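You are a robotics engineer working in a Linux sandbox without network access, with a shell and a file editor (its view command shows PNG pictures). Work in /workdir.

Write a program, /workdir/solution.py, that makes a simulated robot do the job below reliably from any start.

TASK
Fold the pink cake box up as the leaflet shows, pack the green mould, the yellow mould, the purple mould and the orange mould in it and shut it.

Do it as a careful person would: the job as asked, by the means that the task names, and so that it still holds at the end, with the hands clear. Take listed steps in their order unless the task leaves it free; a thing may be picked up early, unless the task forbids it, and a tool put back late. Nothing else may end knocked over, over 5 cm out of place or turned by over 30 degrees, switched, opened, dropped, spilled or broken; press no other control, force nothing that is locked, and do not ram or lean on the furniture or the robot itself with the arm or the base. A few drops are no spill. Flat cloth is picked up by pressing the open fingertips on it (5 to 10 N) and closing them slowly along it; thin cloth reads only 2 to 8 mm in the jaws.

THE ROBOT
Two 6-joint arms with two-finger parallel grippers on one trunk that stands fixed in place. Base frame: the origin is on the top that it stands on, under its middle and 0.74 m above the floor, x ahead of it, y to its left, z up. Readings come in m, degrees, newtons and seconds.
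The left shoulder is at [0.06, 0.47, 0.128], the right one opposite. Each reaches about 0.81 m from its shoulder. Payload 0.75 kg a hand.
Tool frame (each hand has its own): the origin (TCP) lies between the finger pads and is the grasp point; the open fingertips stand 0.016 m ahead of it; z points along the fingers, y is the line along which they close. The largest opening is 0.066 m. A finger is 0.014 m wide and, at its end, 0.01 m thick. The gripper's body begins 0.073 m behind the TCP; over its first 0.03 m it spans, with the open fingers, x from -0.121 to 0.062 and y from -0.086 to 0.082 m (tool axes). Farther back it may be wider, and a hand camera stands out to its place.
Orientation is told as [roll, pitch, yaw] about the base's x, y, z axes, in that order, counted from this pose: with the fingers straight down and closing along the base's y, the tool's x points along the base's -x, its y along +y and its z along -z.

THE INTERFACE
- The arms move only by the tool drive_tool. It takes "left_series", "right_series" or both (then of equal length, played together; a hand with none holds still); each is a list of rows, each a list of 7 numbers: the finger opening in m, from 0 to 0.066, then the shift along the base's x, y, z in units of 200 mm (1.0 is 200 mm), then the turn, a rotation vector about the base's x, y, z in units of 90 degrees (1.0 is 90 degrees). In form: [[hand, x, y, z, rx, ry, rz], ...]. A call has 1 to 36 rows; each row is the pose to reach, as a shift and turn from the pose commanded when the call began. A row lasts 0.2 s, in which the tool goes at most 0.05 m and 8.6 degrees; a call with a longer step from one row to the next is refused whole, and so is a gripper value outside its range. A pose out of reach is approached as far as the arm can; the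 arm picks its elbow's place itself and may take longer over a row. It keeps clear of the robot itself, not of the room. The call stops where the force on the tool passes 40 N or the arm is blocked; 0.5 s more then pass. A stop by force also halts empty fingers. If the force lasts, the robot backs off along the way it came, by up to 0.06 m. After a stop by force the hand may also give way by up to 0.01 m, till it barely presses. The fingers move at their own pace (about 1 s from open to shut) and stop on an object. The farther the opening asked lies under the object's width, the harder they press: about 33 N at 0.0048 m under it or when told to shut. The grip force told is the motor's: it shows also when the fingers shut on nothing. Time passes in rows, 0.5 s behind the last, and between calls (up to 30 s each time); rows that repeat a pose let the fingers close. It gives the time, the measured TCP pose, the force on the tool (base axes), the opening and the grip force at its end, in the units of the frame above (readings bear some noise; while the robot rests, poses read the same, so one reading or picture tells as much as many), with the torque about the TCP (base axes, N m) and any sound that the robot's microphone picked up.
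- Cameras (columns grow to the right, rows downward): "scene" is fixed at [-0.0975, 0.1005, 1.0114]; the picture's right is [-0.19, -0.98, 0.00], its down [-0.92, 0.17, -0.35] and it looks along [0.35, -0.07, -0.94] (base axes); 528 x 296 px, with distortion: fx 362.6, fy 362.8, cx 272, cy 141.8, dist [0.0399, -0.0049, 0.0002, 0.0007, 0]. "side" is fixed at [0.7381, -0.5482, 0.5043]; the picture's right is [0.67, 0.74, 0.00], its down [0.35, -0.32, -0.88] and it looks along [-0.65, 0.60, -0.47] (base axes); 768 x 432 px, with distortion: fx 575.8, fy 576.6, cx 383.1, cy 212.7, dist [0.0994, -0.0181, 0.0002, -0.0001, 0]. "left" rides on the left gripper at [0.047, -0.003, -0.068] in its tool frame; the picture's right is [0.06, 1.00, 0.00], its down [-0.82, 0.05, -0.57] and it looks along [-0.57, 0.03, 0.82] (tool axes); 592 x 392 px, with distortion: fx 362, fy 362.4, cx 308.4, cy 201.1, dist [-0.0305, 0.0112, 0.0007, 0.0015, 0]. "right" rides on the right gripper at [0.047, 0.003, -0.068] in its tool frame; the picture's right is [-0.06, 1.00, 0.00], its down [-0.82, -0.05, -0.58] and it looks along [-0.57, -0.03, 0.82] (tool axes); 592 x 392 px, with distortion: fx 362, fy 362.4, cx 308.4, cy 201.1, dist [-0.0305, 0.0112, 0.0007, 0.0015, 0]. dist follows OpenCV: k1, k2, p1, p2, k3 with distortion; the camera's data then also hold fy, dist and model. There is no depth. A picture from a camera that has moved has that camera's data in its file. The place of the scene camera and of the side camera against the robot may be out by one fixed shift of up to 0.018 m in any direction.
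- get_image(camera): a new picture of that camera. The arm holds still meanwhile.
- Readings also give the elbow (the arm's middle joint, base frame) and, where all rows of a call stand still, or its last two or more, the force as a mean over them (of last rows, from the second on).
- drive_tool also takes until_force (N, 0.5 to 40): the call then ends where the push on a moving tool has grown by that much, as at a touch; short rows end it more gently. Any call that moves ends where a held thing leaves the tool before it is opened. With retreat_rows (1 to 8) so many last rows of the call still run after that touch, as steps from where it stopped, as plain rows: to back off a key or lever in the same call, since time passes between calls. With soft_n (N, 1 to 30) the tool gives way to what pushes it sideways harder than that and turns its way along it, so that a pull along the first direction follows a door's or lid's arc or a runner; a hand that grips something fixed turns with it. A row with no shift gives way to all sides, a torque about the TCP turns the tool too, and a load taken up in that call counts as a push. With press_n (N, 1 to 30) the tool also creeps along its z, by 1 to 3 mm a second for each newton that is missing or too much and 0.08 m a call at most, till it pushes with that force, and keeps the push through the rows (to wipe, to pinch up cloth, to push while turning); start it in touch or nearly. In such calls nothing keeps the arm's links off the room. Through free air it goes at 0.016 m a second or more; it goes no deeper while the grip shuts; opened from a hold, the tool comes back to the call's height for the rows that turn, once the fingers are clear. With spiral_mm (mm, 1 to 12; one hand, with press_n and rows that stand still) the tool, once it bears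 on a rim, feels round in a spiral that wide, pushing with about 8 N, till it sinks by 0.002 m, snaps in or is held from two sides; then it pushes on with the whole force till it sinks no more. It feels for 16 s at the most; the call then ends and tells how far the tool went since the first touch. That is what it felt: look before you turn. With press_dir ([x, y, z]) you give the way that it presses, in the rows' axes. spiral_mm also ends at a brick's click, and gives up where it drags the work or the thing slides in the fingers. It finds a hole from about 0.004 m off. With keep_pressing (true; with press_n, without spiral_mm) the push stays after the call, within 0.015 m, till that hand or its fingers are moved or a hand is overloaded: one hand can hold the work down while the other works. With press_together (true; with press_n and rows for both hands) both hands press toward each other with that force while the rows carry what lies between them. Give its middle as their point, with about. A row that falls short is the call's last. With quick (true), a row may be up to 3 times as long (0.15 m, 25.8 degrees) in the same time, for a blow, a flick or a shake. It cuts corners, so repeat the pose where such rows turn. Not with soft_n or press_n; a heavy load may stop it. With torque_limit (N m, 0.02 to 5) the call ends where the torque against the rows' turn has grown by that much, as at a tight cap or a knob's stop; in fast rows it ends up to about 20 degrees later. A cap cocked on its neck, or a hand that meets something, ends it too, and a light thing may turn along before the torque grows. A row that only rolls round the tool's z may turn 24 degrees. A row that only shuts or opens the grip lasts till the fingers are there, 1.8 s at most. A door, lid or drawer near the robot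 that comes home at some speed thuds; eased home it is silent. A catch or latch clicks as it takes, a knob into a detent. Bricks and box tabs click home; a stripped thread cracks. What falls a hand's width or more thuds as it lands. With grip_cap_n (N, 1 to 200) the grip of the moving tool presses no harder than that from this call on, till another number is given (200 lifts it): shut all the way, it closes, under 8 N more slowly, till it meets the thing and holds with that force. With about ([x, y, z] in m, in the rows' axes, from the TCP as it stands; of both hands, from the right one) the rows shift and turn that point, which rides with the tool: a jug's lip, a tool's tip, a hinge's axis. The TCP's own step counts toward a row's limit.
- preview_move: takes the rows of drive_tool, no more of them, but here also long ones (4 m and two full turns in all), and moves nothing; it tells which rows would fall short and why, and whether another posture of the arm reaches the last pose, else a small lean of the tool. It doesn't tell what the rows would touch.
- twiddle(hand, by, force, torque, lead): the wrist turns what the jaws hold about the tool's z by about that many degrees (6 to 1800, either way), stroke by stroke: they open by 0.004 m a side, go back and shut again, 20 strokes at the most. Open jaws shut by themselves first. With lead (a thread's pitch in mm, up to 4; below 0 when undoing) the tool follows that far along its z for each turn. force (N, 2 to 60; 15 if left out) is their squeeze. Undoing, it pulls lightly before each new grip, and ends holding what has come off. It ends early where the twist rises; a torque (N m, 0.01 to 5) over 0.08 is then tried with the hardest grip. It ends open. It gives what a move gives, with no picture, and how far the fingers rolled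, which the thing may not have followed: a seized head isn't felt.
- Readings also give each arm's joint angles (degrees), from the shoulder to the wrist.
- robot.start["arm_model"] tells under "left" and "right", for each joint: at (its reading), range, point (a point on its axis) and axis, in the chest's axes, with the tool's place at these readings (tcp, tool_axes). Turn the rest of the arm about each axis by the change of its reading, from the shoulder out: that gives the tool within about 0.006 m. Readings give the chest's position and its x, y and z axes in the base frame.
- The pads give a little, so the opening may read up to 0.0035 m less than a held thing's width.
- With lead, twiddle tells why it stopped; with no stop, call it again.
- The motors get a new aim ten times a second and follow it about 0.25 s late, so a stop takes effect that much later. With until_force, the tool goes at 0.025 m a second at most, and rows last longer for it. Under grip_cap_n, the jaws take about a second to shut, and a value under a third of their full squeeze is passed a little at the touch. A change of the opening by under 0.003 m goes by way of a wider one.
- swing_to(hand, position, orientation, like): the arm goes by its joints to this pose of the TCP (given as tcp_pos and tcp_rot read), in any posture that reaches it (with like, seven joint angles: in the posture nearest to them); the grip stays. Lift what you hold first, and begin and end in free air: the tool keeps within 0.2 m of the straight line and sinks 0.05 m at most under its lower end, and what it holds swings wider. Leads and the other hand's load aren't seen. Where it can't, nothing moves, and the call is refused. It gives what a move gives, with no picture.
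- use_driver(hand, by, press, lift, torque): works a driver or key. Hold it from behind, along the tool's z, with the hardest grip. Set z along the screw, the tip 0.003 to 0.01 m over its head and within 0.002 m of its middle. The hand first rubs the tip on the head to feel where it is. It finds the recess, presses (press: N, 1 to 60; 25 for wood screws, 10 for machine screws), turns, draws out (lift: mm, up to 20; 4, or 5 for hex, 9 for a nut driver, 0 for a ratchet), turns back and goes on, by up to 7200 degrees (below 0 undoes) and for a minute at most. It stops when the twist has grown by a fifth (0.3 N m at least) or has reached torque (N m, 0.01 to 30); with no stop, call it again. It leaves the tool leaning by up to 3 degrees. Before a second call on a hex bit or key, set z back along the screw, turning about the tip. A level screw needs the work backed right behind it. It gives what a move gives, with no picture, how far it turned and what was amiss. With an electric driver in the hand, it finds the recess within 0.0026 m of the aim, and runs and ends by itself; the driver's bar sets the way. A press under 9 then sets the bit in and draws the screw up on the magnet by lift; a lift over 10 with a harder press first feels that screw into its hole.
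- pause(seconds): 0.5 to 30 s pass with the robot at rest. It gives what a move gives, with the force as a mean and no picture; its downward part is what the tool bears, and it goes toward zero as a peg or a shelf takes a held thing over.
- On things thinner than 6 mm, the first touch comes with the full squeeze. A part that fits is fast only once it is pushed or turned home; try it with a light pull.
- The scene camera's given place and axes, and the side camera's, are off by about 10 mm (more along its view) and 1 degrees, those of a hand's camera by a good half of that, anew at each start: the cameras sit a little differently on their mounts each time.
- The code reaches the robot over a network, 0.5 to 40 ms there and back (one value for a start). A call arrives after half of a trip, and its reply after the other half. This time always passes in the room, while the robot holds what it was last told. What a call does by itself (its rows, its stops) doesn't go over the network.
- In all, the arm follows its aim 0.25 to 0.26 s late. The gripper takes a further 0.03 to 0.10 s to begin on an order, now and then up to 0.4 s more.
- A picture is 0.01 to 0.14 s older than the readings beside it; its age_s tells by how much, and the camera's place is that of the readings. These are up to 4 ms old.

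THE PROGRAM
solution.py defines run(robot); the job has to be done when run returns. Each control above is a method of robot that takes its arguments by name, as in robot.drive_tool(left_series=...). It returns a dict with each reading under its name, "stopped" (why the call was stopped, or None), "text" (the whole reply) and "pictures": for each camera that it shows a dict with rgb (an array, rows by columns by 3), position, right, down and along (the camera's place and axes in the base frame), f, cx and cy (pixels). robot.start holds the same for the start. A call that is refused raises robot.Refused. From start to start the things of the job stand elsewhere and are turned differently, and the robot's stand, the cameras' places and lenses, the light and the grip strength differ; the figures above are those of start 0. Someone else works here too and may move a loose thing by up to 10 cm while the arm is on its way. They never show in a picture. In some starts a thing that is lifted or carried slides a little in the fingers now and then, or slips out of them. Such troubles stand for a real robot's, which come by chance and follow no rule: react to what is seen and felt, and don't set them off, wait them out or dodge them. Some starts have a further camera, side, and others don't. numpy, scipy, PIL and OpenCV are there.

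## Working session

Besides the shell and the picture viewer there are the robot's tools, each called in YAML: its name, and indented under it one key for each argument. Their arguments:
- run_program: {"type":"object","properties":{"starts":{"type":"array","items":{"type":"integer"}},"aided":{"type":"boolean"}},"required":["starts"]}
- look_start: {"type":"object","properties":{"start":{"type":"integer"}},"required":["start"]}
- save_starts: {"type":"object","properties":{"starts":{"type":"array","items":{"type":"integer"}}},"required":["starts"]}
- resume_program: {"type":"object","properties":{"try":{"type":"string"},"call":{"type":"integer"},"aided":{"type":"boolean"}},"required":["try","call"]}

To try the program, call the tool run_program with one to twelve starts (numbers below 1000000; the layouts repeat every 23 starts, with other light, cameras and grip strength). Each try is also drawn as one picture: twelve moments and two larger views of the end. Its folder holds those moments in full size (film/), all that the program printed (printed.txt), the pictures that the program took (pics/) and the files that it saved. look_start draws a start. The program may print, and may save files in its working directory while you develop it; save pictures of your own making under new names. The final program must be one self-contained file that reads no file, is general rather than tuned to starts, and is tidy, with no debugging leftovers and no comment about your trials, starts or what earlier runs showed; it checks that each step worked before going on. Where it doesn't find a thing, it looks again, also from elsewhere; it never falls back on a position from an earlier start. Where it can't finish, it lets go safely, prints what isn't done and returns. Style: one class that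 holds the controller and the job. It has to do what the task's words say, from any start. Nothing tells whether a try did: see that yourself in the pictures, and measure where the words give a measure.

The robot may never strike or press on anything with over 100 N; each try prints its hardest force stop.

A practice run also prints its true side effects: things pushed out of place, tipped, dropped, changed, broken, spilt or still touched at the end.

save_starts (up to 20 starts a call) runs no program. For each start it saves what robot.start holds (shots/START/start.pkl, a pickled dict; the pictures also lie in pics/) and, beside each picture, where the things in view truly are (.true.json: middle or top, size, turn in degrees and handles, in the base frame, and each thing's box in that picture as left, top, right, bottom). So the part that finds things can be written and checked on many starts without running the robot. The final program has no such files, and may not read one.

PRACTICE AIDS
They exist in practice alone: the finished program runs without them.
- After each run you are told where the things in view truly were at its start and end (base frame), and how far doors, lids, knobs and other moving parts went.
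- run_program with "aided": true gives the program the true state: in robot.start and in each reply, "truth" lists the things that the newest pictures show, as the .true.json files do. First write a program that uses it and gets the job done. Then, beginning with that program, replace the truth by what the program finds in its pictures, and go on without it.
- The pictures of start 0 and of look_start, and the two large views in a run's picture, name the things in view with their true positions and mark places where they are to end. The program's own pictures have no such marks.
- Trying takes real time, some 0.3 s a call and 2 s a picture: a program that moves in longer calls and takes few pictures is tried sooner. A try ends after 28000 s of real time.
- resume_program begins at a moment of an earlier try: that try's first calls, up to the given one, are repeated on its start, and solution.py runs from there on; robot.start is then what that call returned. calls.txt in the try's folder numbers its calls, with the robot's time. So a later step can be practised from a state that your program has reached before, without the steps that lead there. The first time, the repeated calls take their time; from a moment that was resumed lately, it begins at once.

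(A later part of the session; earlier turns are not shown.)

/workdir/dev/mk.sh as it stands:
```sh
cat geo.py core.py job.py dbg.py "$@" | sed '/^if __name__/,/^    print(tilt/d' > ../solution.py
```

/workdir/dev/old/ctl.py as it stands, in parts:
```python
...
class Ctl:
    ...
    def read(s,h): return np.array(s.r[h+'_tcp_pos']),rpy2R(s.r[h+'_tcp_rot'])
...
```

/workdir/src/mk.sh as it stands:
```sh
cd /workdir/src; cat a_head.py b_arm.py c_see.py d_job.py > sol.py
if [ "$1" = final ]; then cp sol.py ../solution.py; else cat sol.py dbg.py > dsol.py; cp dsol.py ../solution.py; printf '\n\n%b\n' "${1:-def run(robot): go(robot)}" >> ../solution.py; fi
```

```bash
cd /workdir/runs; for d in 085_*; do echo $d; awk '/side_flap\+_raised/,0' $d/log.txt | grep -E "RAISE|STOP|Trouble|tight|!!|o-=|o\+=" | cut -c1-170 | tr '\n' ' ' | sed 's/  */ /g; s/RAISE/\n R/g'; echo; done
```

```text
085_start350
 
 R 1 z99 t16 0/1/1 e-2,-1 | z103 t19 0/1/1 e-1,-0 
 R 1 z103 t20 0/1/1 e-0,0 
 R 1 z52 t3 29/5/3 e-2,-3 
 R 1 z61 t3 36/5/3 e0,-2 | z74 t1 49/5/4 e1,-1 | z84 t0 63/5/4 e0,-0 | z66 t0 91/63/14 e3,6 look13 0.77 t461 (266 -94 -4) err[-8.5 1. -0.4] o+=44 top+=32 
 R -1 z98 t18 1/1/1 e2,-2 | z104 t19 1/1/1 e2,0 
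 R -1 z105 t20 1/1/1 e0,-1 
 R -1 z48 t0 28/6/5 e3,-4 
 R -1 z58 t0 35/5/5 e-1,-2 | z72 t0 48/6/5 e-2,-1 | z83 t0 61/6/5 e-1,0 | z65 t0 91/66/14 e-4,2 look15 0.86 t509 (268 7 -0) err[-8.1 2.7 -0. ] back=77 wing+=6[1] o-=44 top-=37[31] 
085_start353
 
 R 1 z95 t15 0/1/1 e-1,-2 | z101 t18 0/1/1 e-0,-1 
 R 1 z101 t19 0/1/1 e1,-1 
 R 1 z47 t0 26/6/5 e-2,-3 
 R 1 z57 t0 34/6/5 e1,-1 | z71 t0 47/6/5 e1,0 | z82 t0 60/6/5 e1,0 | z66 t0 91/63/14 e2,4 look13 0.84 t450 (251 -86 -0) err[ 1.3 -0.5 -0.3] o+=43[45] top+=34[30] 
 R -1 z95 t17 1/1/1 e2,-0 | z99 t18 1/1/1 e1,-0 
 R -1 z101 t19 1/1/1 e-1,-1 
 R -1 z48 t0 27/6/5 e2,-3 
 R -1 z57 t0 35/6/5 e-1,-2 | z72 t0 48/6/5 e-2,-0 | z83 t0 61/6/5 e-1,1 | z64 t0 91/67/15 e-7,3 look15 0.85 t499 (250 2 1) err[1.2 1.1 0.1] back=78 o-=45 top-=32 
085_start354
 
 R 1 z94 t16 0/1/1 e-1,-1 | z99 t18 0/1/1 e-2,-2 
 R 1 z100 t18 0/1/1 e-0,0 
 R 1 z51 t0 28/6/5 e-1,-2 
 R 1 z60 t1 35/6/5 e1,-2 | z74 t0 48/6/5 e1,-1 | z84 t0 62/6/5 e1,-1 | z66 t0 91/65/14 e2,5 look13 0.90 t466 (266 -95 -4) err[ 0.3 0.5 -0.1] o+=44 top+=33[30] 
 R -1 z95 t17 1/1/1 e2,-0 | z98 t18 1/1/1 e2,-1 
 R -1 z99 t18 1/1/1 e-0,-2 
 R -1 z47 t1 26/6/5 e1,-2 
 R -1 z57 t1 34/6/5 e-1,-3 | z71 t0 47/6/5 e-2,-2 | z82 t0 60/6/5 e-2,-1 | z63 t0 91/69/14 e-6,3 look15 0.91 t514 (267 3 0) err[ 0.8 1.2 -0.5] back=78 o-=45 top-=33 
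085_start357
 
 R 1 z94 t16 0/1/1 e-0,-2 | z99 t19 0/1/1 e-0,-1 
 R 1 z100 t19 0/1/1 e0,-1 
 R 1 z47 t0 26/6/5 e-1,-2 
 R 1 z58 t0 34/6/5 e2,-1 | z72 t0 47/6/5 e2,-1 | z82 t0 59/6/5 e1,-2 | z65 t0 91/66/13 e2,4 look13 0.87 t445 (202 -87 -0) err[ 1.8 -2.6 0.7] o+=45 top+=30 
 R -1 z94 t17 1/1/1 e-0,-1 | z98 t18 1/1/1 e-0,-0 
 R -1 z99 t18 1/1/1 e-2,-1 
 R -1 z47 t0 26/6/5 e1,-1 
 R -1 z57 t0 34/6/5 e-2,-2 | z71 t0 46/6/5 e-2,-2 | z83 t0 62/6/5 e1,0 | z63 t0 91/66/16 e-5,2 look15 0.89 t491 (197 4 0) err[1.4 0.3 0.1] back=78 o-=45 top-=32 
085_start53
 
 R 1 z93 t15 1/1/1 e-1,-1 | z98 t17 1/1/1 e-1,-2 
 R 1 z98 t18 1/1/1 e1,-1 
 R 1 z49 t0 27/7/6 e-1,-1 
 R 1 z59 t0 35/6/5 e2,-1 | z72 t0 48/6/5 e2,-1 | z82 t0 60/6/5 e2,-2 | z65 t0 91/65/13 e2,4 look13 0.83 t469 (271 -94 -5) err[ 0.7 -1.4 -0.5] o+=45 top+=23[31] i+=11[2] 
 R -1 z94 t17 0/1/1 e2,-1 | z99 t18 0/1/1 e2,-1 
 R -1 z99 t18 0/1/1 e-2,-0 
 R -1 z48 t0 27/6/5 e1,-2 
 R -1 z58 t1 34/6/5 e-1,-2 | z71 t0 47/6/5 e-3,-1 | z83 t0 61/6/5 e-1,-0 | z63 t0 91/66/16 e-5,3 look15 0.86 t516 (268 4 -0) err[ 0.4 -0. -0.1] back=77 top+=23[31] i+=11[1] o-=45 top-=31 i-=5 
085_start56
 
 R 1 z95 t15 0/1/1 e-2,-1 | z100 t18 0/1/1 e-0,-0 
 R 1 z100 t18 0/1/1 e0,-0 
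 R 1 z49 t1 28/6/4 e-1,-1 
 R 1 z58 t0 35/5/4 e1,-2 | z72 t0 48/6/4 e3,-1 | z83 t0 61/5/4 e1,-1 | z66 t0 91/65/13 e3,5 look13 0.85 t451 (267 -95 -5) err[-3.6 0.8 0.4] o+=45 top+=29 i+=6[2] 
 R -1 z93 t17 0/1/1 e0,-0 | z99 t18 0/1/1 e1,0 
 R -1 z99 t18 0/1/1 e-1,-2 
 R -1 z47 t2 25/6/6 e0,-1 
 R -1 z58 t2 33/6/5 e-2,-1 | z72 t1 46/6/5 e-2,-1 | z83 t0 61/6/5 e-0,-0 | z63 t0 91/67/16 e-5,2 look15 0.79 t499 (269 3 0) err[-4. 2.6 0.5] wing-=-2 o-=45 top-=32 
085_start59
 
 R 1 z95 t16 0/1/1 e-1,-2 | z98 t19 0/1/1 e-2,-1 
 R 1 z98 t19 0/1/1 e-1,-1 
 R 1 z56 t0 32/8/7 e-2,-2 
 R 1 z57 t0 36/4/2 e3,-2 | z73 t0 49/6/4 e2,-1 | z83 t0 61/5/4 e2,-2 | z64 t0 91/66/15 e4,6 look13 0.83 t470 (268 -95 -4) err[-3.2 -4.7 -0.9] o+=45 top+=31 i+=5[2] 
 R -1 z93 t17 1/1/1 e1,-1 | z96 t17 1/1/1 e1,-1 
 R -1 z98 t18 1/1/1 e-1,-2 
 R -1 z47 t2 26/6/5 e1,-1 
 R -1 z57 t1 34/6/5 e-1,-3 | z71 t1 46/6/5 e-2,-2 | z82 t0 60/6/5 e-2,-1 | z63 t0 91/67/15 e-6,2 look15 0.86 t517 (268 2 -0) err[-2.2 -2.7 -0.2] back=79 o-=46 top-=30 i-=4[2] 
085_start63
 
 R 1 z95 t16 0/1/1 e-2,-1 | z98 t19 0/1/1 e-2,-0 
 R 1 z99 t19 0/1/1 e0,-1 
 R 1 z59 t0 35/7/6 e-1,-1 
 R 1 z59 t0 36/5/4 e2,-2 | z72 t0 48/6/4 e3,-1 | z83 t0 62/5/4 e2,-2 | z65 t0 91/64/15 e4,5 look12 0.83 t431 (270 -94 -4) err[ 2.3 -0.5 -0.2] wing+=-6[1] o+=44 top+=31 i+=5[2] 
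 R -1 z94 t17 0/1/1 e2,-2 | z98 t18 0/1/1 e1,-1 
 R -1 z98 t18 0/1/1 e-1,-1 
 R -1 z48 t1 26/6/5 e1,-2 
 R -1 z57 t1 34/6/5 e-1,-1 | z70 t0 46/6/5 e-2,-1 | z82 t0 59/6/5 e-1,1 | z65 t0 91/66/14 e-4,3 look14 0.81 t479 (268 3 -0) err[ 1.4 1.1 -0.2] back=78 o-=44 top-=32 
```

```bash
cd /workdir/src; export OMP_NUM_THREADS=1; sh mk.sh final; cd /workdir; wc -l solution.py; grep -n -i "truth\|debug\|VERBOSE\|TRACE\|SPOIL" solution.py | head; awk 'length>108' solution.py | wc -l; cp solution.py tmp/final_086.py; rm -rf tmp/bak086; cp -r src tmp/bak086; diff tmp/final_084.py solution.py; python3 -c "import ast;ast.parse(open('/workdir/solution.py').read())"
```

```text
1709 solution.py
479:    def retrace(self, hand):
733:    def trace(self, views, name):
1030:                    self.trace(views, name)
1682:            self.attempt('drawing back', self.retrace, hand)
0
384a385,388
>     def settle(self, hand):
>         """Give up the aim, and go on from where the arm has got to."""
>         self.joints[hand], self.trend[hand], self.push[hand] = self.true_joints(hand), np.zeros(6), 0 * Z
> 
397a402
>             self.settle(hand)
427c432
<                     self.joints[h], self.trend[h], self.push[h] = self.true_joints(h), np.zeros(6), 0 * Z
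---
>                     self.settle(h)
1345c1350,1353
<         """Tip the box so that a finger gets under a side flap, and bend the flap up."""
---
>         """Tip the box so that a finger gets under a side flap, and bend the flap up.
> 
>         The fingers lie flatter than the flap, so that its edge cannot catch on their back.
>         """
1350,1351c1358,1359
<         def plan(x, lean):
<             at = partial(self.across(x, 108.2 * k, 90 * k, k), lean=lean * k)
---
>         def plan(flat, stance):
>             at = partial(self.across(stance[0], 108.2 * k, 90 * k, k), lean=stance[1] * k)
1354,1355c1362,1363
<                 r, z = self.on_flap(outer, top, top, np.interp(outer, (55, 90), (33, 28)))
<                 pitch = np.clip(outer + 2 * top - 125, -46, -10)
---
>                 r, z = self.on_flap(outer, top, top, np.interp(outer, (40, 55, 90), (35, 33, 28)))
>                 pitch = np.clip(outer + 2 * top - 160, flat, -10)
1358c1366
<             return [at(135, 44, -48), at(86, 44, -48), *[under(a, .35 * a) for a in span(22, 90, 10)],
---
>             return [at(135, 43, flat), at(86, 43, flat), *[under(a, .35 * a) for a in span(22, 90, 10)],
1361c1369
<         ways = self.choose(hand, plan, ((8, 12), (8, 20), (15, 12)), touch=names)
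---
>         ways = self.choose(hand, plan, product((-55, -47), ((8, 12), (8, 20), (15, 12))), touch=names)
1364c1372
<         rest, angle = (110, 15) if self.est['outer' + SIGN[-k]] > 25 else (229, 12)
---
>         rest, angle = (110, 17) if self.est['outer' + SIGN[-k]] > 25 else (229, 13)
1366c1374
<         self.move(holder, *up)
---
>         self.move(holder, *up, moved(up[-1], 8 * Z))
1369c1377
<         self.move(holder, *up[-2::-1], held._replace(push=1.5 * held.push))
---
>         self.move(holder, *up[::-1], held._replace(push=1.5 * held.push))
```

run_program:
  starts: [460,462,465,469,470,471,474,475,477,479,481,482]

```text
start 460: the program ran to its end; ended at 1068 s after 410 calls; force stops 0; side effects: none; picture: runs/086_start460/film.png
truly, at the start (base frame, m): pink cake box middle [0.222, -0.044, 0.002], turned 75.0 degrees; mould middle [0.104, 0.311, 0.02], turned -109.0 degrees; pink cake box inside top [0.218, -0.043, 0.003], turned 75.0 degrees; mould middle [0.077, 0.231, 0.02], turned -102.0 degrees; mould middle [0.184, 0.284, 0.02], turned -95.0 degrees; mould middle [0.157, 0.204, 0.02], turned -88.0 degrees; pink cake box left front ear middle [0.267, -0.189, 0.002], turned to -0.0 degrees (shut 90.0, open 0.0); pink cake box left inner wall middle [0.171, -0.236, 0.002], turned to 0.0 degrees (shut 90.0, open 0.0); pink cake box left wall top middle [0.179, -0.206, 0.002], turned to 0.0 degrees (shut 90.0, open 0.0); small white board middle [0.131, 0.258, 0.005], turned -109.0 degrees; pink cake box right inner wall middle [0.274, 0.148, 0.002], turned to 0.0 degrees (shut 90.0, open 0.0); pink cake box left outer wall middle [0.187, -0.176, 0.002], turned to -0.0 degrees (shut 90.0, open 0.0); pink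 cake box right wall top middle [0.266, 0.118, 0.002], turned to 0.0 degrees (shut 90.0, open 0.0)
truly, at the end (base frame, m): pink cake box middle [0.264, 0.023, 0.002], turned 89.0 degrees; mould middle [0.245, -0.04, 0.013], turned -21.0 degrees; pink cake box inside top [0.26, 0.023, 0.003], turned 89.0 degrees; mould middle [0.254, 0.003, 0.013], turned -48.0 degrees; mould middle [0.252, 0.048, 0.013], turned -88.0 degrees; mould middle [0.254, 0.092, 0.013], turned 179.0 degrees; pink cake box right wall top middle [0.266, 0.128, 0.058], turned to 86.7 degrees (shut 90.0, open 0.0); small white board middle [0.131, 0.255, 0.005], turned -109.0 degrees; pink cake box right front ear middle [0.297, 0.127, 0.029], turned to 89.5 degrees (shut 90.0, open 0.0); pink cake box right outer wall middle [0.266, 0.131, 0.03], turned to 89.5 degrees (shut 90.0, open 0.0); pink cake box right inner wall middle [0.266, 0.124, 0.03], turned to 92.6 degrees (shut 90.0, open 0.0); pink cake box right lid wing middle [0.266, 0.119, 0.035], turned to 91.2 degrees (shut 90.0, open 0.0); pink cake box right back ear middle [0.236, 0.128, 0.028], turned to 89.5 degrees (shut 90.0, open 0.0); pink cake box left wall top middle [0.263, -0.082, 0.058], turned to 86.6 degrees (shut 90.0, open 0.0); pink cake box left front ear middle [0.294, -0.083, 0.029], turned to 89.5 degrees (shut 90.0, open 0.0); pink cake box left outer wall middle [0.263, -0.086, 0.03], turned to 89.5 degrees (shut 90.0, open 0.0)
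truly, parts that move: pink cake box left front ear turns from 90 (shut) to 0 (open) degrees: -0 at the start, -26.6 to 157.2 on the way, 89.5 at the end; pink cake box left inner wall turns from 90 (shut) to 0 (open) degrees: 0 at the start, 0 to 111.2 on the way, 92.7 at the end; pink cake box left wall top turns from 90 (shut) to 0 (open) degrees: 0 at the start, 0 to 98.7 on the way, 86.6 at the end; pink cake box right inner wall turns from 90 (shut) to 0 (open) degrees: 0 at the start, 0 to 110.9 on the way, 92.6 at the end; pink cake box left outer wall turns from 90 (shut) to 0 (open) degrees: -0 at the start, -0 to 90.6 on the way, 89.5 at the end; pink cake box right wall top turns from 90 (shut) to 0 (open) degrees: 0 at the start, 0 to 99 on the way, 86.7 at the end; pink cake box left back ear turns from 90 (shut) to 0 (open) degrees: 0 at the start, -32.7 to 144.8 on the way, 89.5 at the end; pink cake box front wall turns from 90 (shut) to 0 (open) degrees: -0 at the start, -0 to 147.5 on the way, 88.7 at the end
The box is packed and shut.

start 462: the program ran to its end; ended at 1075 s after 413 calls; force stops 0; side effects: none; picture: runs/086_start462/film.png
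truly, at the start (base frame, m): pink cake box middle [0.183, -0.108, 0.002], turned 117.0 degrees; mould middle [0.136, 0.221, 0.02], turned 3.0 degrees; pink cake box inside top [0.179, -0.11, 0.003], turned 117.0 degrees; mould middle [0.22, 0.225, 0.02], turned 10.0 degrees; mould middle [0.132, 0.305, 0.02], turned 17.0 degrees; mould middle [0.215, 0.309, 0.02], turned 24.0 degrees; pink cake box left inner wall middle [0.274, -0.285, 0.002], turned to 0.0 degrees (shut 90.0, open 0.0); pink cake box left wall top middle [0.26, -0.257, 0.002], turned to 0.0 degrees (shut 90.0, open 0.0); small white board middle [0.176, 0.265, 0.005], turned 3.0 degrees; pink cake box left outer wall middle [0.246, -0.229, 0.002], turned to -0.0 degrees (shut 90.0, open 0.0); pink cake box left front ear middle [0.314, -0.185, 0.002], turned to -0.0 degrees (shut 90.0, open 0.0); pink cake box left back ear middle [0.17, -0.259, 0.002], turned to 0.0 degrees (shut 90.0, open 0.0); pink cake box left lid wing middle [0.092, -0.287, 0.002], turned to 0.0 degrees (shut 90.0, open 0.0)
truly, at the end (base frame, m): pink cake box middle [0.267, 0.022, 0.002], turned 90.0 degrees; mould middle [0.248, -0.043, 0.013], turned -93.0 degrees; pink cake box inside top [0.263, 0.022, 0.003], turned 90.0 degrees; mould middle [0.256, 0.001, 0.013], turned -21.0 degrees; mould middle [0.259, 0.046, 0.013], turned 72.0 degrees; mould middle [0.261, 0.09, 0.013], turned 23.0 degrees; small white board middle [0.175, 0.264, 0.005], turned 3.0 degrees; pink cake box right wall top middle [0.267, 0.127, 0.058], turned to 86.9 degrees (shut 90.0, open 0.0); pink cake box right front ear middle [0.298, 0.127, 0.029], turned to 89.5 degrees (shut 90.0, open 0.0); pink cake box right outer wall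 middle [0.267, 0.13, 0.03], turned to 89.5 degrees (shut 90.0, open 0.0); pink cake box right inner wall middle [0.267, 0.123, 0.03], turned to 92.8 degrees (shut 90.0, open 0.0); pink cake box right lid wing middle [0.267, 0.118, 0.035], turned to 93.7 degrees (shut 90.0, open 0.0); pink cake box right back ear middle [0.237, 0.127, 0.028], turned to 89.5 degrees (shut 90.0, open 0.0); pink cake box left wall top middle [0.266, -0.083, 0.058], turned to 86.2 degrees (shut 90.0, open 0.0); pink cake box left front ear middle [0.298, -0.083, 0.029], turned to 89.4 degrees (shut 90.0, open 0.0); pink cake box left outer wall middle [0.266, -0.087, 0.03], turned to 89.5 degrees (shut 90.0, open 0.0)
truly, parts that move: pink cake box left inner wall turns from 90 (shut) to 0 (open) degrees: 0 at the start, 0 to 110.7 on the way, 93 at the end; pink cake box left wall top turns from 90 (shut) to 0 (open) degrees: 0 at the start, 0 to 98.9 on the way, 86.2 at the end; pink cake box left outer wall turns from 90 (shut) to 0 (open) degrees: -0 at the start, -0 to 90.7 on the way, 89.5 at the end; pink cake box left front ear turns from 90 (shut) to 0 (open) degrees: -0 at the start, -26.1 to 155.6 on the way, 89.4 at the end; pink cake box left back ear turns from 90 (shut) to 0 (open) degrees: 0 at the start, -38 to 146.2 on the way, 89.5 at the end; pink cake box left lid wing turns from 90 (shut) to 0 (open) degrees: 0 at the start, 0 to 155.7 on the way, 91 at the end; pink cake box back wall turns from 90 (shut) to 0 (open) degrees: -0 at the start, -0.1 to 155.8 on the way, 91.4 at the end; pink cake box front wall turns from 90 (shut) to 0 (open) degrees: -0 at the start, -0 to 147.3 on the way, 88 at the end
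The box is packed and shut.

start 465: the program ran to its end; ended at 1005 s after 400 calls; force stops 0; side effects: none; picture: runs/086_start465/film.png
truly, at the start (base frame, m): pink cake box middle [0.211, -0.067, 0.002], turned 57.0 degrees; mould middle [0.189, 0.268, 0.02], turned -8.0 degrees; pink cake box inside top [0.208, -0.065, 0.003], turned 57.0 degrees; mould middle [0.272, 0.255, 0.02], turned -1.0 degrees; mould middle [0.202, 0.351, 0.02], turned 5.0 degrees; mould middle [0.285, 0.338, 0.02], turned 12.0 degrees; small white board middle [0.237, 0.303, 0.005], turned -8.0 degrees; pink cake box left front ear middle [0.208, -0.219, 0.002], turned to -0.0 degrees (shut 90.0, open 0.0); pink cake box front wall middle [0.279, -0.112, 0.002], turned to -0.0 degrees (shut 90.0, open 0.0); pink cake box left inner wall middle [0.102, -0.233, 0.002], turned to 0.0 degrees (shut 90.0, open 0.0); pink cake box left wall top middle [0.119, -0.208, 0.002], turned to 0.0 degrees (shut 90.0, open 0.0); pink cake box right inner wall middle [0.32, 0.099, 0.002], turned to 0.0 degrees (shut 90.0, open 0.0); pink cake box left outer wall middle [0.136, -0.181, 0.002], turned to -0.0 degrees (shut 90.0, open 0.0)
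truly, at the end (base frame, m): pink cake box middle [0.277, 0.023, 0.002], turned 91.0 degrees; mould middle [0.263, -0.04, 0.013], turned -4.0 degrees; pink cake box inside top [0.273, 0.023, 0.003], turned 91.0 degrees; mould middle [0.261, 0.005, 0.013], turned 1.0 degrees; mould middle [0.26, 0.049, 0.013], turned 70.0 degrees; mould middle [0.262, 0.092, 0.013], turned 17.0 degrees; small white board middle [0.237, 0.303, 0.005], turned -9.0 degrees; pink cake box right wall top middle [0.276, 0.129, 0.058], turned to 86.2 degrees (shut 90.0, open 0.0); pink cake box right front ear middle [0.307, 0.129, 0.029], turned to 89.5 degrees (shut 90.0, open 0.0); pink cake box right outer wall middle [0.276, 0.132, 0.03], turned to 89.5 degrees (shut 90.0, open 0.0); pink cake box right inner wall middle [0.276, 0.125, 0.03], turned to 93.7 degrees (shut 90.0, open 0.0); pink cake box right lid wing middle [0.275, 0.12, 0.035], turned to 91.7 degrees (shut 90.0, open 0.0); pink cake box right back ear middle [0.246, 0.128, 0.028], turned to 89.5 degrees (shut 90.0, open 0.0); pink cake box left wall top middle [0.278, -0.082, 0.058], turned to 84.1 degrees (shut 90.0, open 0.0); pink cake box left outer wall middle [0.278, -0.085, 0.03], turned to 89.5 degrees (shut 90.0, open 0.0); pink cake box left front ear middle [0.309, -0.081, 0.029], turned to 89.5 degrees (shut 90.0, open 0.0)
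truly, parts that move: pink cake box left front ear turns from 90 (shut) to 0 (open) degrees: -0 at the start, -26.3 to 156.2 on the way, 89.5 at the end; pink cake box front wall turns from 90 (shut) to 0 (open) degrees: -0 at the start, -0 to 147.3 on the way, 87.9 at the end; pink cake box left inner wall turns from 90 (shut) to 0 (open) degrees: 0 at the start, 0 to 111.4 on the way, 95.1 at the end; pink cake box left wall top turns from 90 (shut) to 0 (open) degrees: 0 at the start, 0 to 98.7 on the way, 84.1 at the end; pink cake box right inner wall turns from 90 (shut) to 0 (open) degrees: 0 at the start, 0 to 111.4 on the way, 93.7 at the end; pink cake box left outer wall turns from 90 (shut) to 0 (open) degrees: -0 at the start, -0 to 90.6 on the way, 89.5 at the end; pink cake box left back ear turns from 90 (shut) to 0 (open) degrees: 0 at the start, -38.9 to 145.2 on the way, 89.5 at the end; pink cake box right wall top turns from 90 (shut) to 0 (open) degrees: 0 at the start, 0 to 99 on the way, 86.2 at the end
The box is packed and shut.

start 469: the program ran to its end; ended at 1003 s after 400 calls; force stops 0; side effects: none; picture: runs/086_start469/film.png
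truly, at the start (base frame, m): pink cake box middle [0.29, 0.056, 0.002], turned 105.0 degrees; mould middle [0.124, 0.333, 0.021], turned -166.0 degrees; pink cake box inside top [0.287, 0.055, 0.003], turned 105.0 degrees; mould middle [0.042, 0.313, 0.021], turned -159.0 degrees; mould middle [0.143, 0.251, 0.021], turned -152.0 degrees; mould middle [0.062, 0.231, 0.021], turned -145.0 degrees; pink cake box left inner wall middle [0.342, -0.136, 0.002], turned to -0.0 degrees (shut 90.0, open 0.0); pink cake box right inner wall middle [0.239, 0.248, 0.002], turned to 0.0 degrees (shut 90.0, open 0.0); pink cake box left wall top middle [0.334, -0.106, 0.002], turned to -0.0 degrees (shut 90.0, open 0.0); pink cake box right wall top middle [0.247, 0.218, 0.002], turned to -0.0 degrees (shut 90.0, open 0.0); pink cake box right front ear middle [0.335, 0.201, 0.002], turned to -0.0 degrees (shut 90.0, open 0.0); pink cake box right outer wall middle [0.255, 0.188, 0.002], turned to -0.0 degrees (shut 90.0, open 0.0); pink cake box left outer wall middle [0.326, -0.076, 0.002], turned to -0.0 degrees (shut 90.0, open 0.0); small white board middle [0.093, 0.282, 0.005], turned -166.0 degrees
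truly, at the end (base frame, m): pink cake box middle [0.264, 0.023, 0.002], turned 90.0 degrees; mould middle [0.248, -0.041, 0.013], turned -115.0 degrees; pink cake box inside top [0.26, 0.023, 0.003], turned 90.0 degrees; mould middle [0.251, 0.003, 0.013], turned -101.0 degrees; mould middle [0.25, 0.046, 0.013], turned -150.0 degrees; mould middle [0.25, 0.089, 0.013], turned -140.0 degrees; pink cake box right wall top middle [0.263, 0.128, 0.058], turned to 86.1 degrees (shut 90.0, open 0.0); pink cake box right front ear middle [0.295, 0.128, 0.029], turned to 89.5 degrees (shut 90.0, open 0.0); pink cake box right outer wall middle [0.263, 0.131, 0.03], turned to 89.6 degrees (shut 90.0, open 0.0); small white board middle [0.092, 0.282, 0.005], turned -167.0 degrees; pink cake box right inner wall middle [0.263, 0.124, 0.031], turned to 94.1 degrees (shut 90.0, open 0.0); pink cake box right lid wing middle [0.263, 0.12, 0.035], turned to 89.5 degrees (shut 90.0, open 0.0); pink cake box right back ear middle [0.234, 0.128, 0.028], turned to 89.5 degrees (shut 90.0, open 0.0); pink cake box left wall top middle [0.264, -0.083, 0.058], turned to 86.8 degrees (shut 90.0, open 0.0); pink cake box left front ear middle [0.295, -0.082, 0.029], turned to 89.5 degrees (shut 90.0, open 0.0); pink cake box left outer wall middle [0.264, -0.086, 0.03], turned to 89.5 degrees (shut 90.0, open 0.0)
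truly, parts that move: pink cake box left inner wall turns from 90 (shut) to 0 (open) degrees: -0 at the start, -0 to 111.1 on the way, 92.5 at the end; pink cake box right inner wall turns from 90 (shut) to 0 (open) degrees: 0 at the start, 0 to 112 on the way, 94.1 at the end; pink cake box left wall top turns from 90 (shut) to 0 (open) degrees: -0 at the start, -0 to 98.8 on the way, 86.8 at the end; pink cake box right wall top turns from 90 (shut) to 0 (open) degrees: -0 at the start, -0 to 98.9 on the way, 86.1 at the end; pink cake box right front ear turns from 90 (shut) to 0 (open) degrees: -0 at the start, -27.8 to 157.5 on the way, 89.5 at the end; pink cake box right outer wall turns from 90 (shut) to 0 (open) degrees: -0 at the start, -0 to 90.6 on the way, 89.6 at the end; pink cake box left outer wall turns from 90 (shut) to 0 (open) degrees: -0 at the start, -0 to 90.7 on the way, 89.5 at the end; pink cake box left back ear turns from 90 (shut) to 0 (open) degrees: 0 at the start, -37.3 to 145.7 on the way, 89.5 at the end
The box is packed and shut.

start 470: the program ran to its end; ended at 1028 s after 400 calls; force stops 0; side effects: none; picture: runs/086_start470/film.png
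truly, at the start (base frame, m): pink cake box middle [0.185, -0.127, 0.002], turned 64.0 degrees; mould middle [0.166, 0.24, 0.02], turned 72.0 degrees; pink cake box inside top [0.181, -0.126, 0.003], turned 64.0 degrees; mould middle [0.192, 0.32, 0.02], turned 79.0 degrees; mould middle [0.086, 0.266, 0.02], turned 86.0 degrees; mould middle [0.112, 0.346, 0.02], turned 93.0 degrees; pink cake box left front ear middle [0.202, -0.278, 0.002], turned to -0.0 degrees (shut 90.0, open 0.0); small white board middle [0.139, 0.293, 0.005], turned 72.0 degrees; pink cake box front wall middle [0.259, -0.163, 0.002], turned to -0.0 degrees (shut 90.0, open 0.0); pink cake box left inner wall middle [0.099, -0.306, 0.002], turned to 0.0 degrees (shut 90.0, open 0.0); pink cake box left wall top middle [0.112, -0.279, 0.002], turned to 0.0 degrees (shut 90.0, open 0.0); pink cake box left outer wall middle [0.126, -0.25, 0.002], turned to -0.0 degrees (shut 90.0, open 0.0)
truly, at the end (base frame, m): pink cake box middle [0.265, 0.025, 0.002], turned 88.0 degrees; mould middle [0.255, -0.04, 0.013], turned 70.0 degrees; pink cake box inside top [0.261, 0.025, 0.003], turned 88.0 degrees; mould middle [0.252, 0.004, 0.013], turned 71.0 degrees; mould middle [0.253, 0.048, 0.013], turned 119.0 degrees; mould middle [0.252, 0.093, 0.013], turned 157.0 degrees; small white board middle [0.139, 0.293, 0.005], turned 72.0 degrees; pink cake box right wall top middle [0.268, 0.13, 0.058], turned to 84.6 degrees (shut 90.0, open 0.0); pink cake box right front ear middle [0.3, 0.129, 0.029], turned to 89.5 degrees (shut 90.0, open 0.0); pink cake box right outer wall middle [0.269, 0.134, 0.03], turned to 89.6 degrees (shut 90.0, open 0.0); pink cake box right inner wall middle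 [0.268, 0.127, 0.031], turned to 95.3 degrees (shut 90.0, open 0.0); pink cake box right lid wing middle [0.268, 0.121, 0.035], turned to 92.0 degrees (shut 90.0, open 0.0); pink cake box right back ear middle [0.239, 0.131, 0.028], turned to 89.5 degrees (shut 90.0, open 0.0); pink cake box left wall top middle [0.262, -0.08, 0.058], turned to 85.0 degrees (shut 90.0, open 0.0); pink cake box left front ear middle [0.294, -0.081, 0.029], turned to 89.5 degrees (shut 90.0, open 0.0); pink cake box left outer wall middle [0.262, -0.083, 0.03], turned to 89.5 degrees (shut 90.0, open 0.0)
truly, parts that move: pink cake box left front ear turns from 90 (shut) to 0 (open) degrees: -0 at the start, -27.4 to 159.4 on the way, 89.5 at the end; pink cake box front wall turns from 90 (shut) to 0 (open) degrees: -0 at the start, -0 to 147.7 on the way, 88.2 at the end; pink cake box left inner wall turns from 90 (shut) to 0 (open) degrees: 0 at the start, -0.1 to 111.7 on the way, 94.2 at the end; pink cake box left wall top turns from 90 (shut) to 0 (open) degrees: 0 at the start, 0 to 98 on the way, 85 at the end; pink cake box left outer wall turns from 90 (shut) to 0 (open) degrees: -0 at the start, -0.1 to 90.6 on the way, 89.5 at the end; pink cake box left back ear turns from 90 (shut) to 0 (open) degrees: 0 at the start, -39 to 145.8 on the way, 89.5 at the end; pink cake box right front ear turns from 90 (shut) to 0 (open) degrees: -0 at the start, -27.4 to 158.9 on the way, 89.5 at the end; pink cake box back wall turns from 90 (shut) to 0 (open) degrees: -0 at the start, -0.4 to 156.4 on the way, 91.4 at the end
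The box is packed and shut.

start 471: the program ran to its end; ended at 1007 s after 391 calls; force stops 0; side effects: none; picture: runs/086_start471/film.png
truly, at the start (base frame, m): pink cake box middle [0.222, -0.118, 0.002], turned 89.0 degrees; mould middle [0.07, 0.339, 0.02], turned -129.0 degrees; pink cake box inside top [0.218, -0.118, 0.003], turned 89.0 degrees; mould middle [0.017, 0.274, 0.02], turned -122.0 degrees; mould middle [0.135, 0.286, 0.02], turned -115.0 degrees; mould middle [0.083, 0.221, 0.02], turned -108.0 degrees; pink cake box right front ear middle [0.305, 0.009, 0.002], turned to -0.0 degrees (shut 90.0, open 0.0); pink cake box right outer wall middle [0.225, 0.018, 0.002], turned to -0.0 degrees (shut 90.0, open 0.0); pink cake box right wall top middle [0.225, 0.05, 0.002], turned to 0.0 degrees (shut 90.0, open 0.0); pink cake box right inner wall middle [0.226, 0.08, 0.002], turned to 0.0 degrees (shut 90.0, open 0.0); pink cake box front wall middle [0.304, -0.12, 0.002], turned to -0.0 degrees (shut 90.0, open 0.0); pink cake box right back ear middle [0.144, 0.012, 0.002], turned to 0.0 degrees (shut 90.0, open 0.0); pink cake box back wall middle [0.14, -0.117, 0.002], turned to -0.0 degrees (shut 90.0, open 0.0); pink cake box right lid wing middle [0.061, 0.002, 0.002], turned to 0.0 degrees (shut 90.0, open 0.0); pink cake box left front ear middle [0.3, -0.248, 0.002], turned to -0.0 degrees (shut 90.0, open 0.0); pink cake box lid middle [0.059, -0.115, 0.002], turned to -0.0 degrees (shut 90.0, open 0.0)
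truly, at the end (base frame, m): pink cake box middle [0.26, 0.025, 0.002], turned 90.0 degrees; mould middle [0.243, -0.039, 0.013], turned -50.0 degrees; pink cake box inside top [0.256, 0.025, 0.003], turned 90.0 degrees; mould middle [0.246, 0.005, 0.013], turned -32.0 degrees; mould middle [0.245, 0.05, 0.013], turned -114.0 degrees; mould middle [0.247, 0.095, 0.013], turned -109.0 degrees; pink cake box right wall top middle [0.261, 0.131, 0.058], turned to 85.1 degrees (shut 90.0, open 0.0); pink cake box right front ear middle [0.292, 0.13, 0.029], turned to 89.5 degrees (shut 90.0, open 0.0); pink cake box right outer wall middle [0.261, 0.134, 0.03], turned to 89.5 degrees (shut 90.0, open 0.0); pink cake box right inner wall middle [0.26, 0.127, 0.031], turned to 94.1 degrees (shut 90.0, open 0.0); pink cake box right lid wing middle [0.26, 0.122, 0.035], turned to 92.5 degrees (shut 90.0, open 0.0); pink cake box right back ear middle [0.231, 0.131, 0.028], turned to 89.5 degrees (shut 90.0, open 0.0); small white board middle [0.076, 0.28, 0.005], turned -129.0 degrees; pink cake box left wall top middle [0.259, -0.08, 0.058], turned to 86.7 degrees (shut 90.0, open 0.0); pink cake box left front ear middle [0.29, -0.08, 0.029], turned to 89.5 degrees (shut 90.0, open 0.0); pink cake box left outer wall middle [0.259, -0.083, 0.03], turned to 89.5 degrees (shut 90.0, open 0.0)
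truly, parts that move: pink cake box right front ear turns from 90 (shut) to 0 (open) degrees: -0 at the start, -27.7 to 156 on the way, 89.5 at the end; pink cake box right outer wall turns from 90 (shut) to 0 (open) degrees: -0 at the start, -0 to 90.6 on the way, 89.5 at the end; pink cake box right wall top turns from 90 (shut) to 0 (open) degrees: 0 at the start, 0 to 98 on the way, 85.1 at the end; pink cake box right inner wall turns from 90 (shut) to 0 (open) degrees: 0 at the start, 0 to 112.5 on the way, 94.1 at the end; pink cake box front wall turns from 90 (shut) to 0 (open) degrees: -0 at the start, -0 to 147.8 on the way, 88.3 at the end; pink cake box right back ear turns from 90 (shut) to 0 (open) degrees: 0 at the start, -57.4 to 146.3 on the way, 89.5 at the end; pink cake box back wall turns from 90 (shut) to 0 (open) degrees: -0 at the start, -0.2 to 156 on the way, 91.4 at the end; pink cake box right lid wing turns from 90 (shut) to 0 (open) degrees: 0 at the start, 0 to 157.4 on the way, 92.5 at the end
The box is packed and shut.

start 474: the program ran to its end; ended at 1069 s after 420 calls; force stops 0; side effects: none; picture: runs/086_start474/film.png
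truly, at the start (base frame, m): pink cake box middle [0.159, -0.149, 0.002], turned 53.0 degrees; mould middle [0.094, 0.223, 0.02], turned 62.0 degrees; pink cake box inside top [0.156, -0.147, 0.003], turned 53.0 degrees; mould middle [0.134, 0.297, 0.02], turned 69.0 degrees; mould middle [0.02, 0.263, 0.02], turned 76.0 degrees; mould middle [0.06, 0.337, 0.02], turned 83.0 degrees; pink cake box left front ear middle [0.146, -0.301, 0.002], turned to -0.0 degrees (shut 90.0, open 0.0); pink cake box front wall middle [0.224, -0.199, 0.002], turned to -0.0 degrees (shut 90.0, open 0.0); pink cake box left outer wall middle [0.077, -0.258, 0.002], turned to -0.0 degrees (shut 90.0, open 0.0); small white board middle [0.077, 0.28, 0.005], turned 62.0 degrees; pink cake box left wall top middle [0.058, -0.284, 0.002], turned to 0.0 degrees (shut 90.0, open 0.0); pink cake box right front ear middle [0.301, -0.095, 0.002], turned to -0.0 degrees (shut 90.0, open 0.0); pink cake box left inner wall middle [0.04, -0.308, 0.002], turned to 0.0 degrees (shut 90.0, open 0.0)
truly, at the end (base frame, m): pink cake box middle [0.275, 0.023, 0.002], turned 90.0 degrees; mould middle [0.258, -0.041, 0.013], turned 55.0 degrees; pink cake box inside top [0.271, 0.023, 0.003], turned 90.0 degrees; mould middle [0.265, 0.004, 0.013], turned 94.0 degrees; mould middle [0.268, 0.05, 0.013], turned 102.0 degrees; mould middle [0.268, 0.093, 0.013], turned 165.0 degrees; pink cake box right wall top middle [0.274, 0.128, 0.058], turned to 86.7 degrees (shut 90.0, open 0.0); pink cake box right front ear middle [0.305, 0.128, 0.029], turned to 89.5 degrees (shut 90.0, open 0.0); pink cake box right outer wall middle [0.274, 0.131, 0.03], turned to 89.5 degrees (shut 90.0, open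 0.0); pink cake box right inner wall middle [0.274, 0.125, 0.03], turned to 93.3 degrees (shut 90.0, open 0.0); pink cake box right lid wing middle [0.274, 0.119, 0.035], turned to 91.8 degrees (shut 90.0, open 0.0); pink cake box right back ear middle [0.244, 0.128, 0.028], turned to 89.5 degrees (shut 90.0, open 0.0); small white board middle [0.077, 0.28, 0.005], turned 62.0 degrees; pink cake box left wall top middle [0.276, -0.082, 0.058], turned to 84.3 degrees (shut 90.0, open 0.0); pink cake box left front ear middle [0.307, -0.082, 0.029], turned to 89.5 degrees (shut 90.0, open 0.0); pink cake box left outer wall middle [0.276, -0.086, 0.03], turned to 89.5 degrees (shut 90.0, open 0.0)
truly, parts that move: pink cake box left front ear turns from 90 (shut) to 0 (open) degrees: -0 at the start, -25.4 to 158.1 on the way, 89.5 at the end; pink cake box front wall turns from 90 (shut) to 0 (open) degrees: -0 at the start, -0 to 147.1 on the way, 87.8 at the end; pink cake box left outer wall turns from 90 (shut) to 0 (open) degrees: -0 at the start, -0.1 to 90.5 on the way, 89.5 at the end; pink cake box left wall top turns from 90 (shut) to 0 (open) degrees: 0 at the start, 0 to 98.6 on the way, 84.3 at the end; pink cake box right front ear turns from 90 (shut) to 0 (open) degrees: -0 at the start, -25.4 to 158 on the way, 89.5 at the end; pink cake box left inner wall turns from 90 (shut) to 0 (open) degrees: 0 at the start, 0 to 111.5 on the way, 94.9 at the end; pink cake box left back ear turns from 90 (shut) to 0 (open) degrees: 0 at the start, -38.6 to 144 on the way, 89.5 at the end; pink cake box right outer wall turns from 90 (shut) to 0 (open) degrees: -0 at the start, -0 to 90.6 on the way, 89.5 at the end
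The box is packed and shut.

start 475: the program ran to its end; ended at 1022 s after 393 calls; force stops 0; side effects: none; picture: runs/086_start475/film.png
truly, at the start (base frame, m): pink cake box middle [0.245, -0.081, 0.002], turned 79.0 degrees; mould middle [0.057, 0.333, 0.02], turned -99.0 degrees; pink cake box inside top [0.241, -0.08, 0.003], turned 79.0 degrees; mould middle [0.044, 0.25, 0.02], turned -92.0 degrees; mould middle [0.14, 0.319, 0.02], turned -85.0 degrees; mould middle [0.127, 0.237, 0.02], turned -78.0 degrees; small white board middle [0.092, 0.285, 0.005], turned -99.0 degrees; pink cake box left front ear middle [0.299, -0.223, 0.002], turned to -0.0 degrees (shut 90.0, open 0.0); pink cake box right inner wall middle [0.283, 0.114, 0.002], turned to 0.0 degrees (shut 90.0, open 0.0); pink cake box left inner wall middle [0.206, -0.276, 0.002], turned to 0.0 degrees (shut 90.0, open 0.0); pink cake box left wall top middle [0.212, -0.246, 0.002], turned to 0.0 degrees (shut 90.0, open 0.0); pink cake box right wall top middle [0.277, 0.083, 0.002], turned to 0.0 degrees (shut 90.0, open 0.0); pink cake box left outer wall middle [0.218, -0.215, 0.002], turned to -0.0 degrees (shut 90.0, open 0.0); pink cake box right outer wall middle [0.271, 0.053, 0.002], turned to -0.0 degrees (shut 90.0, open 0.0); pink cake box right back ear middle [0.19, 0.061, 0.002], turned to 0.0 degrees (shut 90.0, open 0.0); pink cake box right front ear middle [0.349, 0.029, 0.002], turned to -0.0 degrees (shut 90.0, open 0.0)
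truly, at the end (base frame, m): pink cake box middle [0.27, 0.016, 0.002], turned 90.0 degrees; mould middle [0.249, -0.046, 0.013], turned -17.0 degrees; pink cake box inside top [0.266, 0.016, 0.003], turned 90.0 degrees; mould middle [0.255, -0.003, 0.013], turned -35.0 degrees; mould middle [0.259, 0.041, 0.013], turned -56.0 degrees; mould middle [0.26, 0.083, 0.013], turned -77.0 degrees; pink cake box right wall top middle [0.271, 0.121, 0.058], turned to 83.5 degrees (shut 90.0, open 0.0); pink cake box right front ear middle [0.302, 0.121, 0.029], turned to 89.5 degrees (shut 90.0, open 0.0); pink cake box right outer wall middle [0.271, 0.125, 0.03], turned to 89.5 degrees (shut 90.0, open 0.0); pink cake box right inner wall middle [0.271, 0.118, 0.031], turned to 95.7 degrees (shut 90.0, open 0.0); pink cake box right lid wing middle [0.27, 0.113, 0.035], turned to 90.2 degrees (shut 90.0, open 0.0); small white board middle [0.092, 0.285, 0.005], turned -99.0 degrees; pink cake box right back ear middle [0.241, 0.122, 0.028], turned to 89.5 degrees (shut 90.0, open 0.0); pink cake box left wall top middle [0.269, -0.089, 0.058], turned to 86.3 degrees (shut 90.0, open 0.0); pink cake box left front ear middle [0.3, -0.089, 0.029], turned to 89.5 degrees (shut 90.0, open 0.0); pink cake box left outer wall middle [0.269, -0.092, 0.03], turned to 89.5 degrees (shut 90.0, open 0.0)
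truly, parts that move: pink cake box left front ear turns from 90 (shut) to 0 (open) degrees: -0 at the start, -26.2 to 159.5 on the way, 89.5 at the end; pink cake box right inner wall turns from 90 (shut) to 0 (open) degrees: 0 at the start, 0 to 112.2 on the way, 95.7 at the end; pink cake box left inner wall turns from 90 (shut) to 0 (open) degrees: 0 at the start, 0 to 111.1 on the way, 93.1 at the end; pink cake box left wall top turns from 90 (shut) to 0 (open) degrees: 0 at the start, 0 to 98.6 on the way, 86.3 at the end; pink cake box right wall top turns from 90 (shut) to 0 (open) degrees: 0 at the start, 0 to 98 on the way, 83.5 at the end; pink cake box left outer wall turns from 90 (shut) to 0 (open) degrees: -0 at the start, -0 to 90.7 on the way, 89.5 at the end; pink cake box right outer wall turns from 90 (shut) to 0 (open) degrees: -0 at the start, -0 to 90.6 on the way, 89.5 at the end; pink cake box right back ear turns from 90 (shut) to 0 (open) degrees: 0 at the start, -53.7 to 142.7 on the way, 89.5 at the end
The box is packed and shut.

start 477: the program ran to its end; ended at 987 s after 393 calls; force stops 0; side effects: none; picture: runs/086_start477/film.png
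truly, at the start (base frame, m): pink cake box middle [0.242, -0.057, 0.002], turned 114.0 degrees; mould middle [0.198, 0.243, 0.02], turned -8.0 degrees; pink cake box inside top [0.239, -0.059, 0.003], turned 114.0 degrees; mould middle [0.281, 0.232, 0.02], turned -1.0 degrees; mould middle [0.209, 0.326, 0.02], turned 6.0 degrees; mould middle [0.292, 0.315, 0.02], turned 13.0 degrees; small white board middle [0.245, 0.279, 0.005], turned -8.0 degrees; pink cake box left inner wall middle [0.323, -0.239, 0.002], turned to 0.0 degrees (shut 90.0, open 0.0); pink cake box left wall top middle [0.311, -0.211, 0.002], turned to 0.0 degrees (shut 90.0, open 0.0); pink cake box left outer wall middle [0.298, -0.182, 0.002], turned to -0.0 degrees (shut 90.0, open 0.0); pink cake box left back ear middle [0.221, -0.207, 0.002], turned to 0.0 degrees (shut 90.0, open 0.0); pink cake box left front ear middle [0.368, -0.142, 0.002], turned to -0.0 degrees (shut 90.0, open 0.0); pink cake box left lid wing middle [0.141, -0.231, 0.002], turned to 0.0 degrees (shut 90.0, open 0.0); pink cake box right front ear middle [0.264, 0.093, 0.002], turned to -0.0 degrees (shut 90.0, open 0.0); pink cake box right inner wall middle [0.162, 0.124, 0.002], turned to 0.0 degrees (shut 90.0, open 0.0); pink cake box right wall top middle [0.174, 0.096, 0.002], turned to 0.0 degrees (shut 90.0, open 0.0)
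truly, at the end (base frame, m): pink cake box middle [0.265, 0.021, 0.002], turned 90.0 degrees; mould middle [0.248, -0.043, 0.013], turned -18.0 degrees; pink cake box inside top [0.261, 0.021, 0.003], turned 90.0 degrees; mould middle [0.247, 0.0, 0.013], turned -3.0 degrees; mould middle [0.252, 0.043, 0.013], turned -23.0 degrees; mould middle [0.254, 0.087, 0.013], turned 13.0 degrees; small white board middle [0.245, 0.279, 0.005], turned -8.0 degrees; pink cake box right wall top middle [0.266, 0.126, 0.058], turned to 84.0 degrees (shut 90.0, open 0.0); pink cake box right front ear middle [0.297, 0.126, 0.029], turned to 89.5 degrees (shut 90.0, open 0.0); pink cake box right outer wall middle [0.266, 0.13, 0.03], turned to 89.6 degrees (shut 90.0, open 0.0); pink cake box right inner wall middle [0.266, 0.123, 0.031], turned to 95.8 degrees (shut 90.0, open 0.0); pink cake box right lid wing middle [0.265, 0.118, 0.035], turned to 90.2 degrees (shut 90.0, open 0.0); pink cake box right back ear middle [0.236, 0.126, 0.028], turned to 89.5 degrees (shut 90.0, open 0.0); pink cake box left wall top middle [0.264, -0.084, 0.058], turned to 85.5 degrees (shut 90.0, open 0.0); pink cake box left front ear middle [0.295, -0.084, 0.029], turned to 89.5 degrees (shut 90.0, open 0.0); pink cake box left outer wall middle [0.264, -0.088, 0.03], turned to 89.5 degrees (shut 90.0, open 0.0)
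truly, parts that move: pink cake box left inner wall turns from 90 (shut) to 0 (open) degrees: 0 at the start, 0 to 112.2 on the way, 94 at the end; pink cake box left wall top turns from 90 (shut) to 0 (open) degrees: 0 at the start, 0 to 99 on the way, 85.5 at the end; pink cake box left outer wall turns from 90 (shut) to 0 (open) degrees: -0 at the start, -0 to 90.5 on the way, 89.5 at the end; pink cake box left back ear turns from 90 (shut) to 0 (open) degrees: 0 at the start, -38.3 to 146.8 on the way, 89.5 at the end; pink cake box left front ear turns from 90 (shut) to 0 (open) degrees: -0 at the start, -26.8 to 156 on the way, 89.5 at the end; pink cake box left lid wing turns from 90 (shut) to 0 (open) degrees: 0 at the start, 0 to 159.3 on the way, 89.4 at the end; pink cake box right front ear turns from 90 (shut) to 0 (open) degrees: -0 at the start, -26.8 to 156.9 on the way, 89.5 at the end; pink cake box right inner wall turns from 90 (shut) to 0 (open) degrees: 0 at the start, 0 to 113 on the way, 95.8 at the end
The box is packed and shut.

start 479: the program ran to its end; ended at 1053 s after 391 calls; force stops 0; side effects: none; picture: runs/086_start479/film.png
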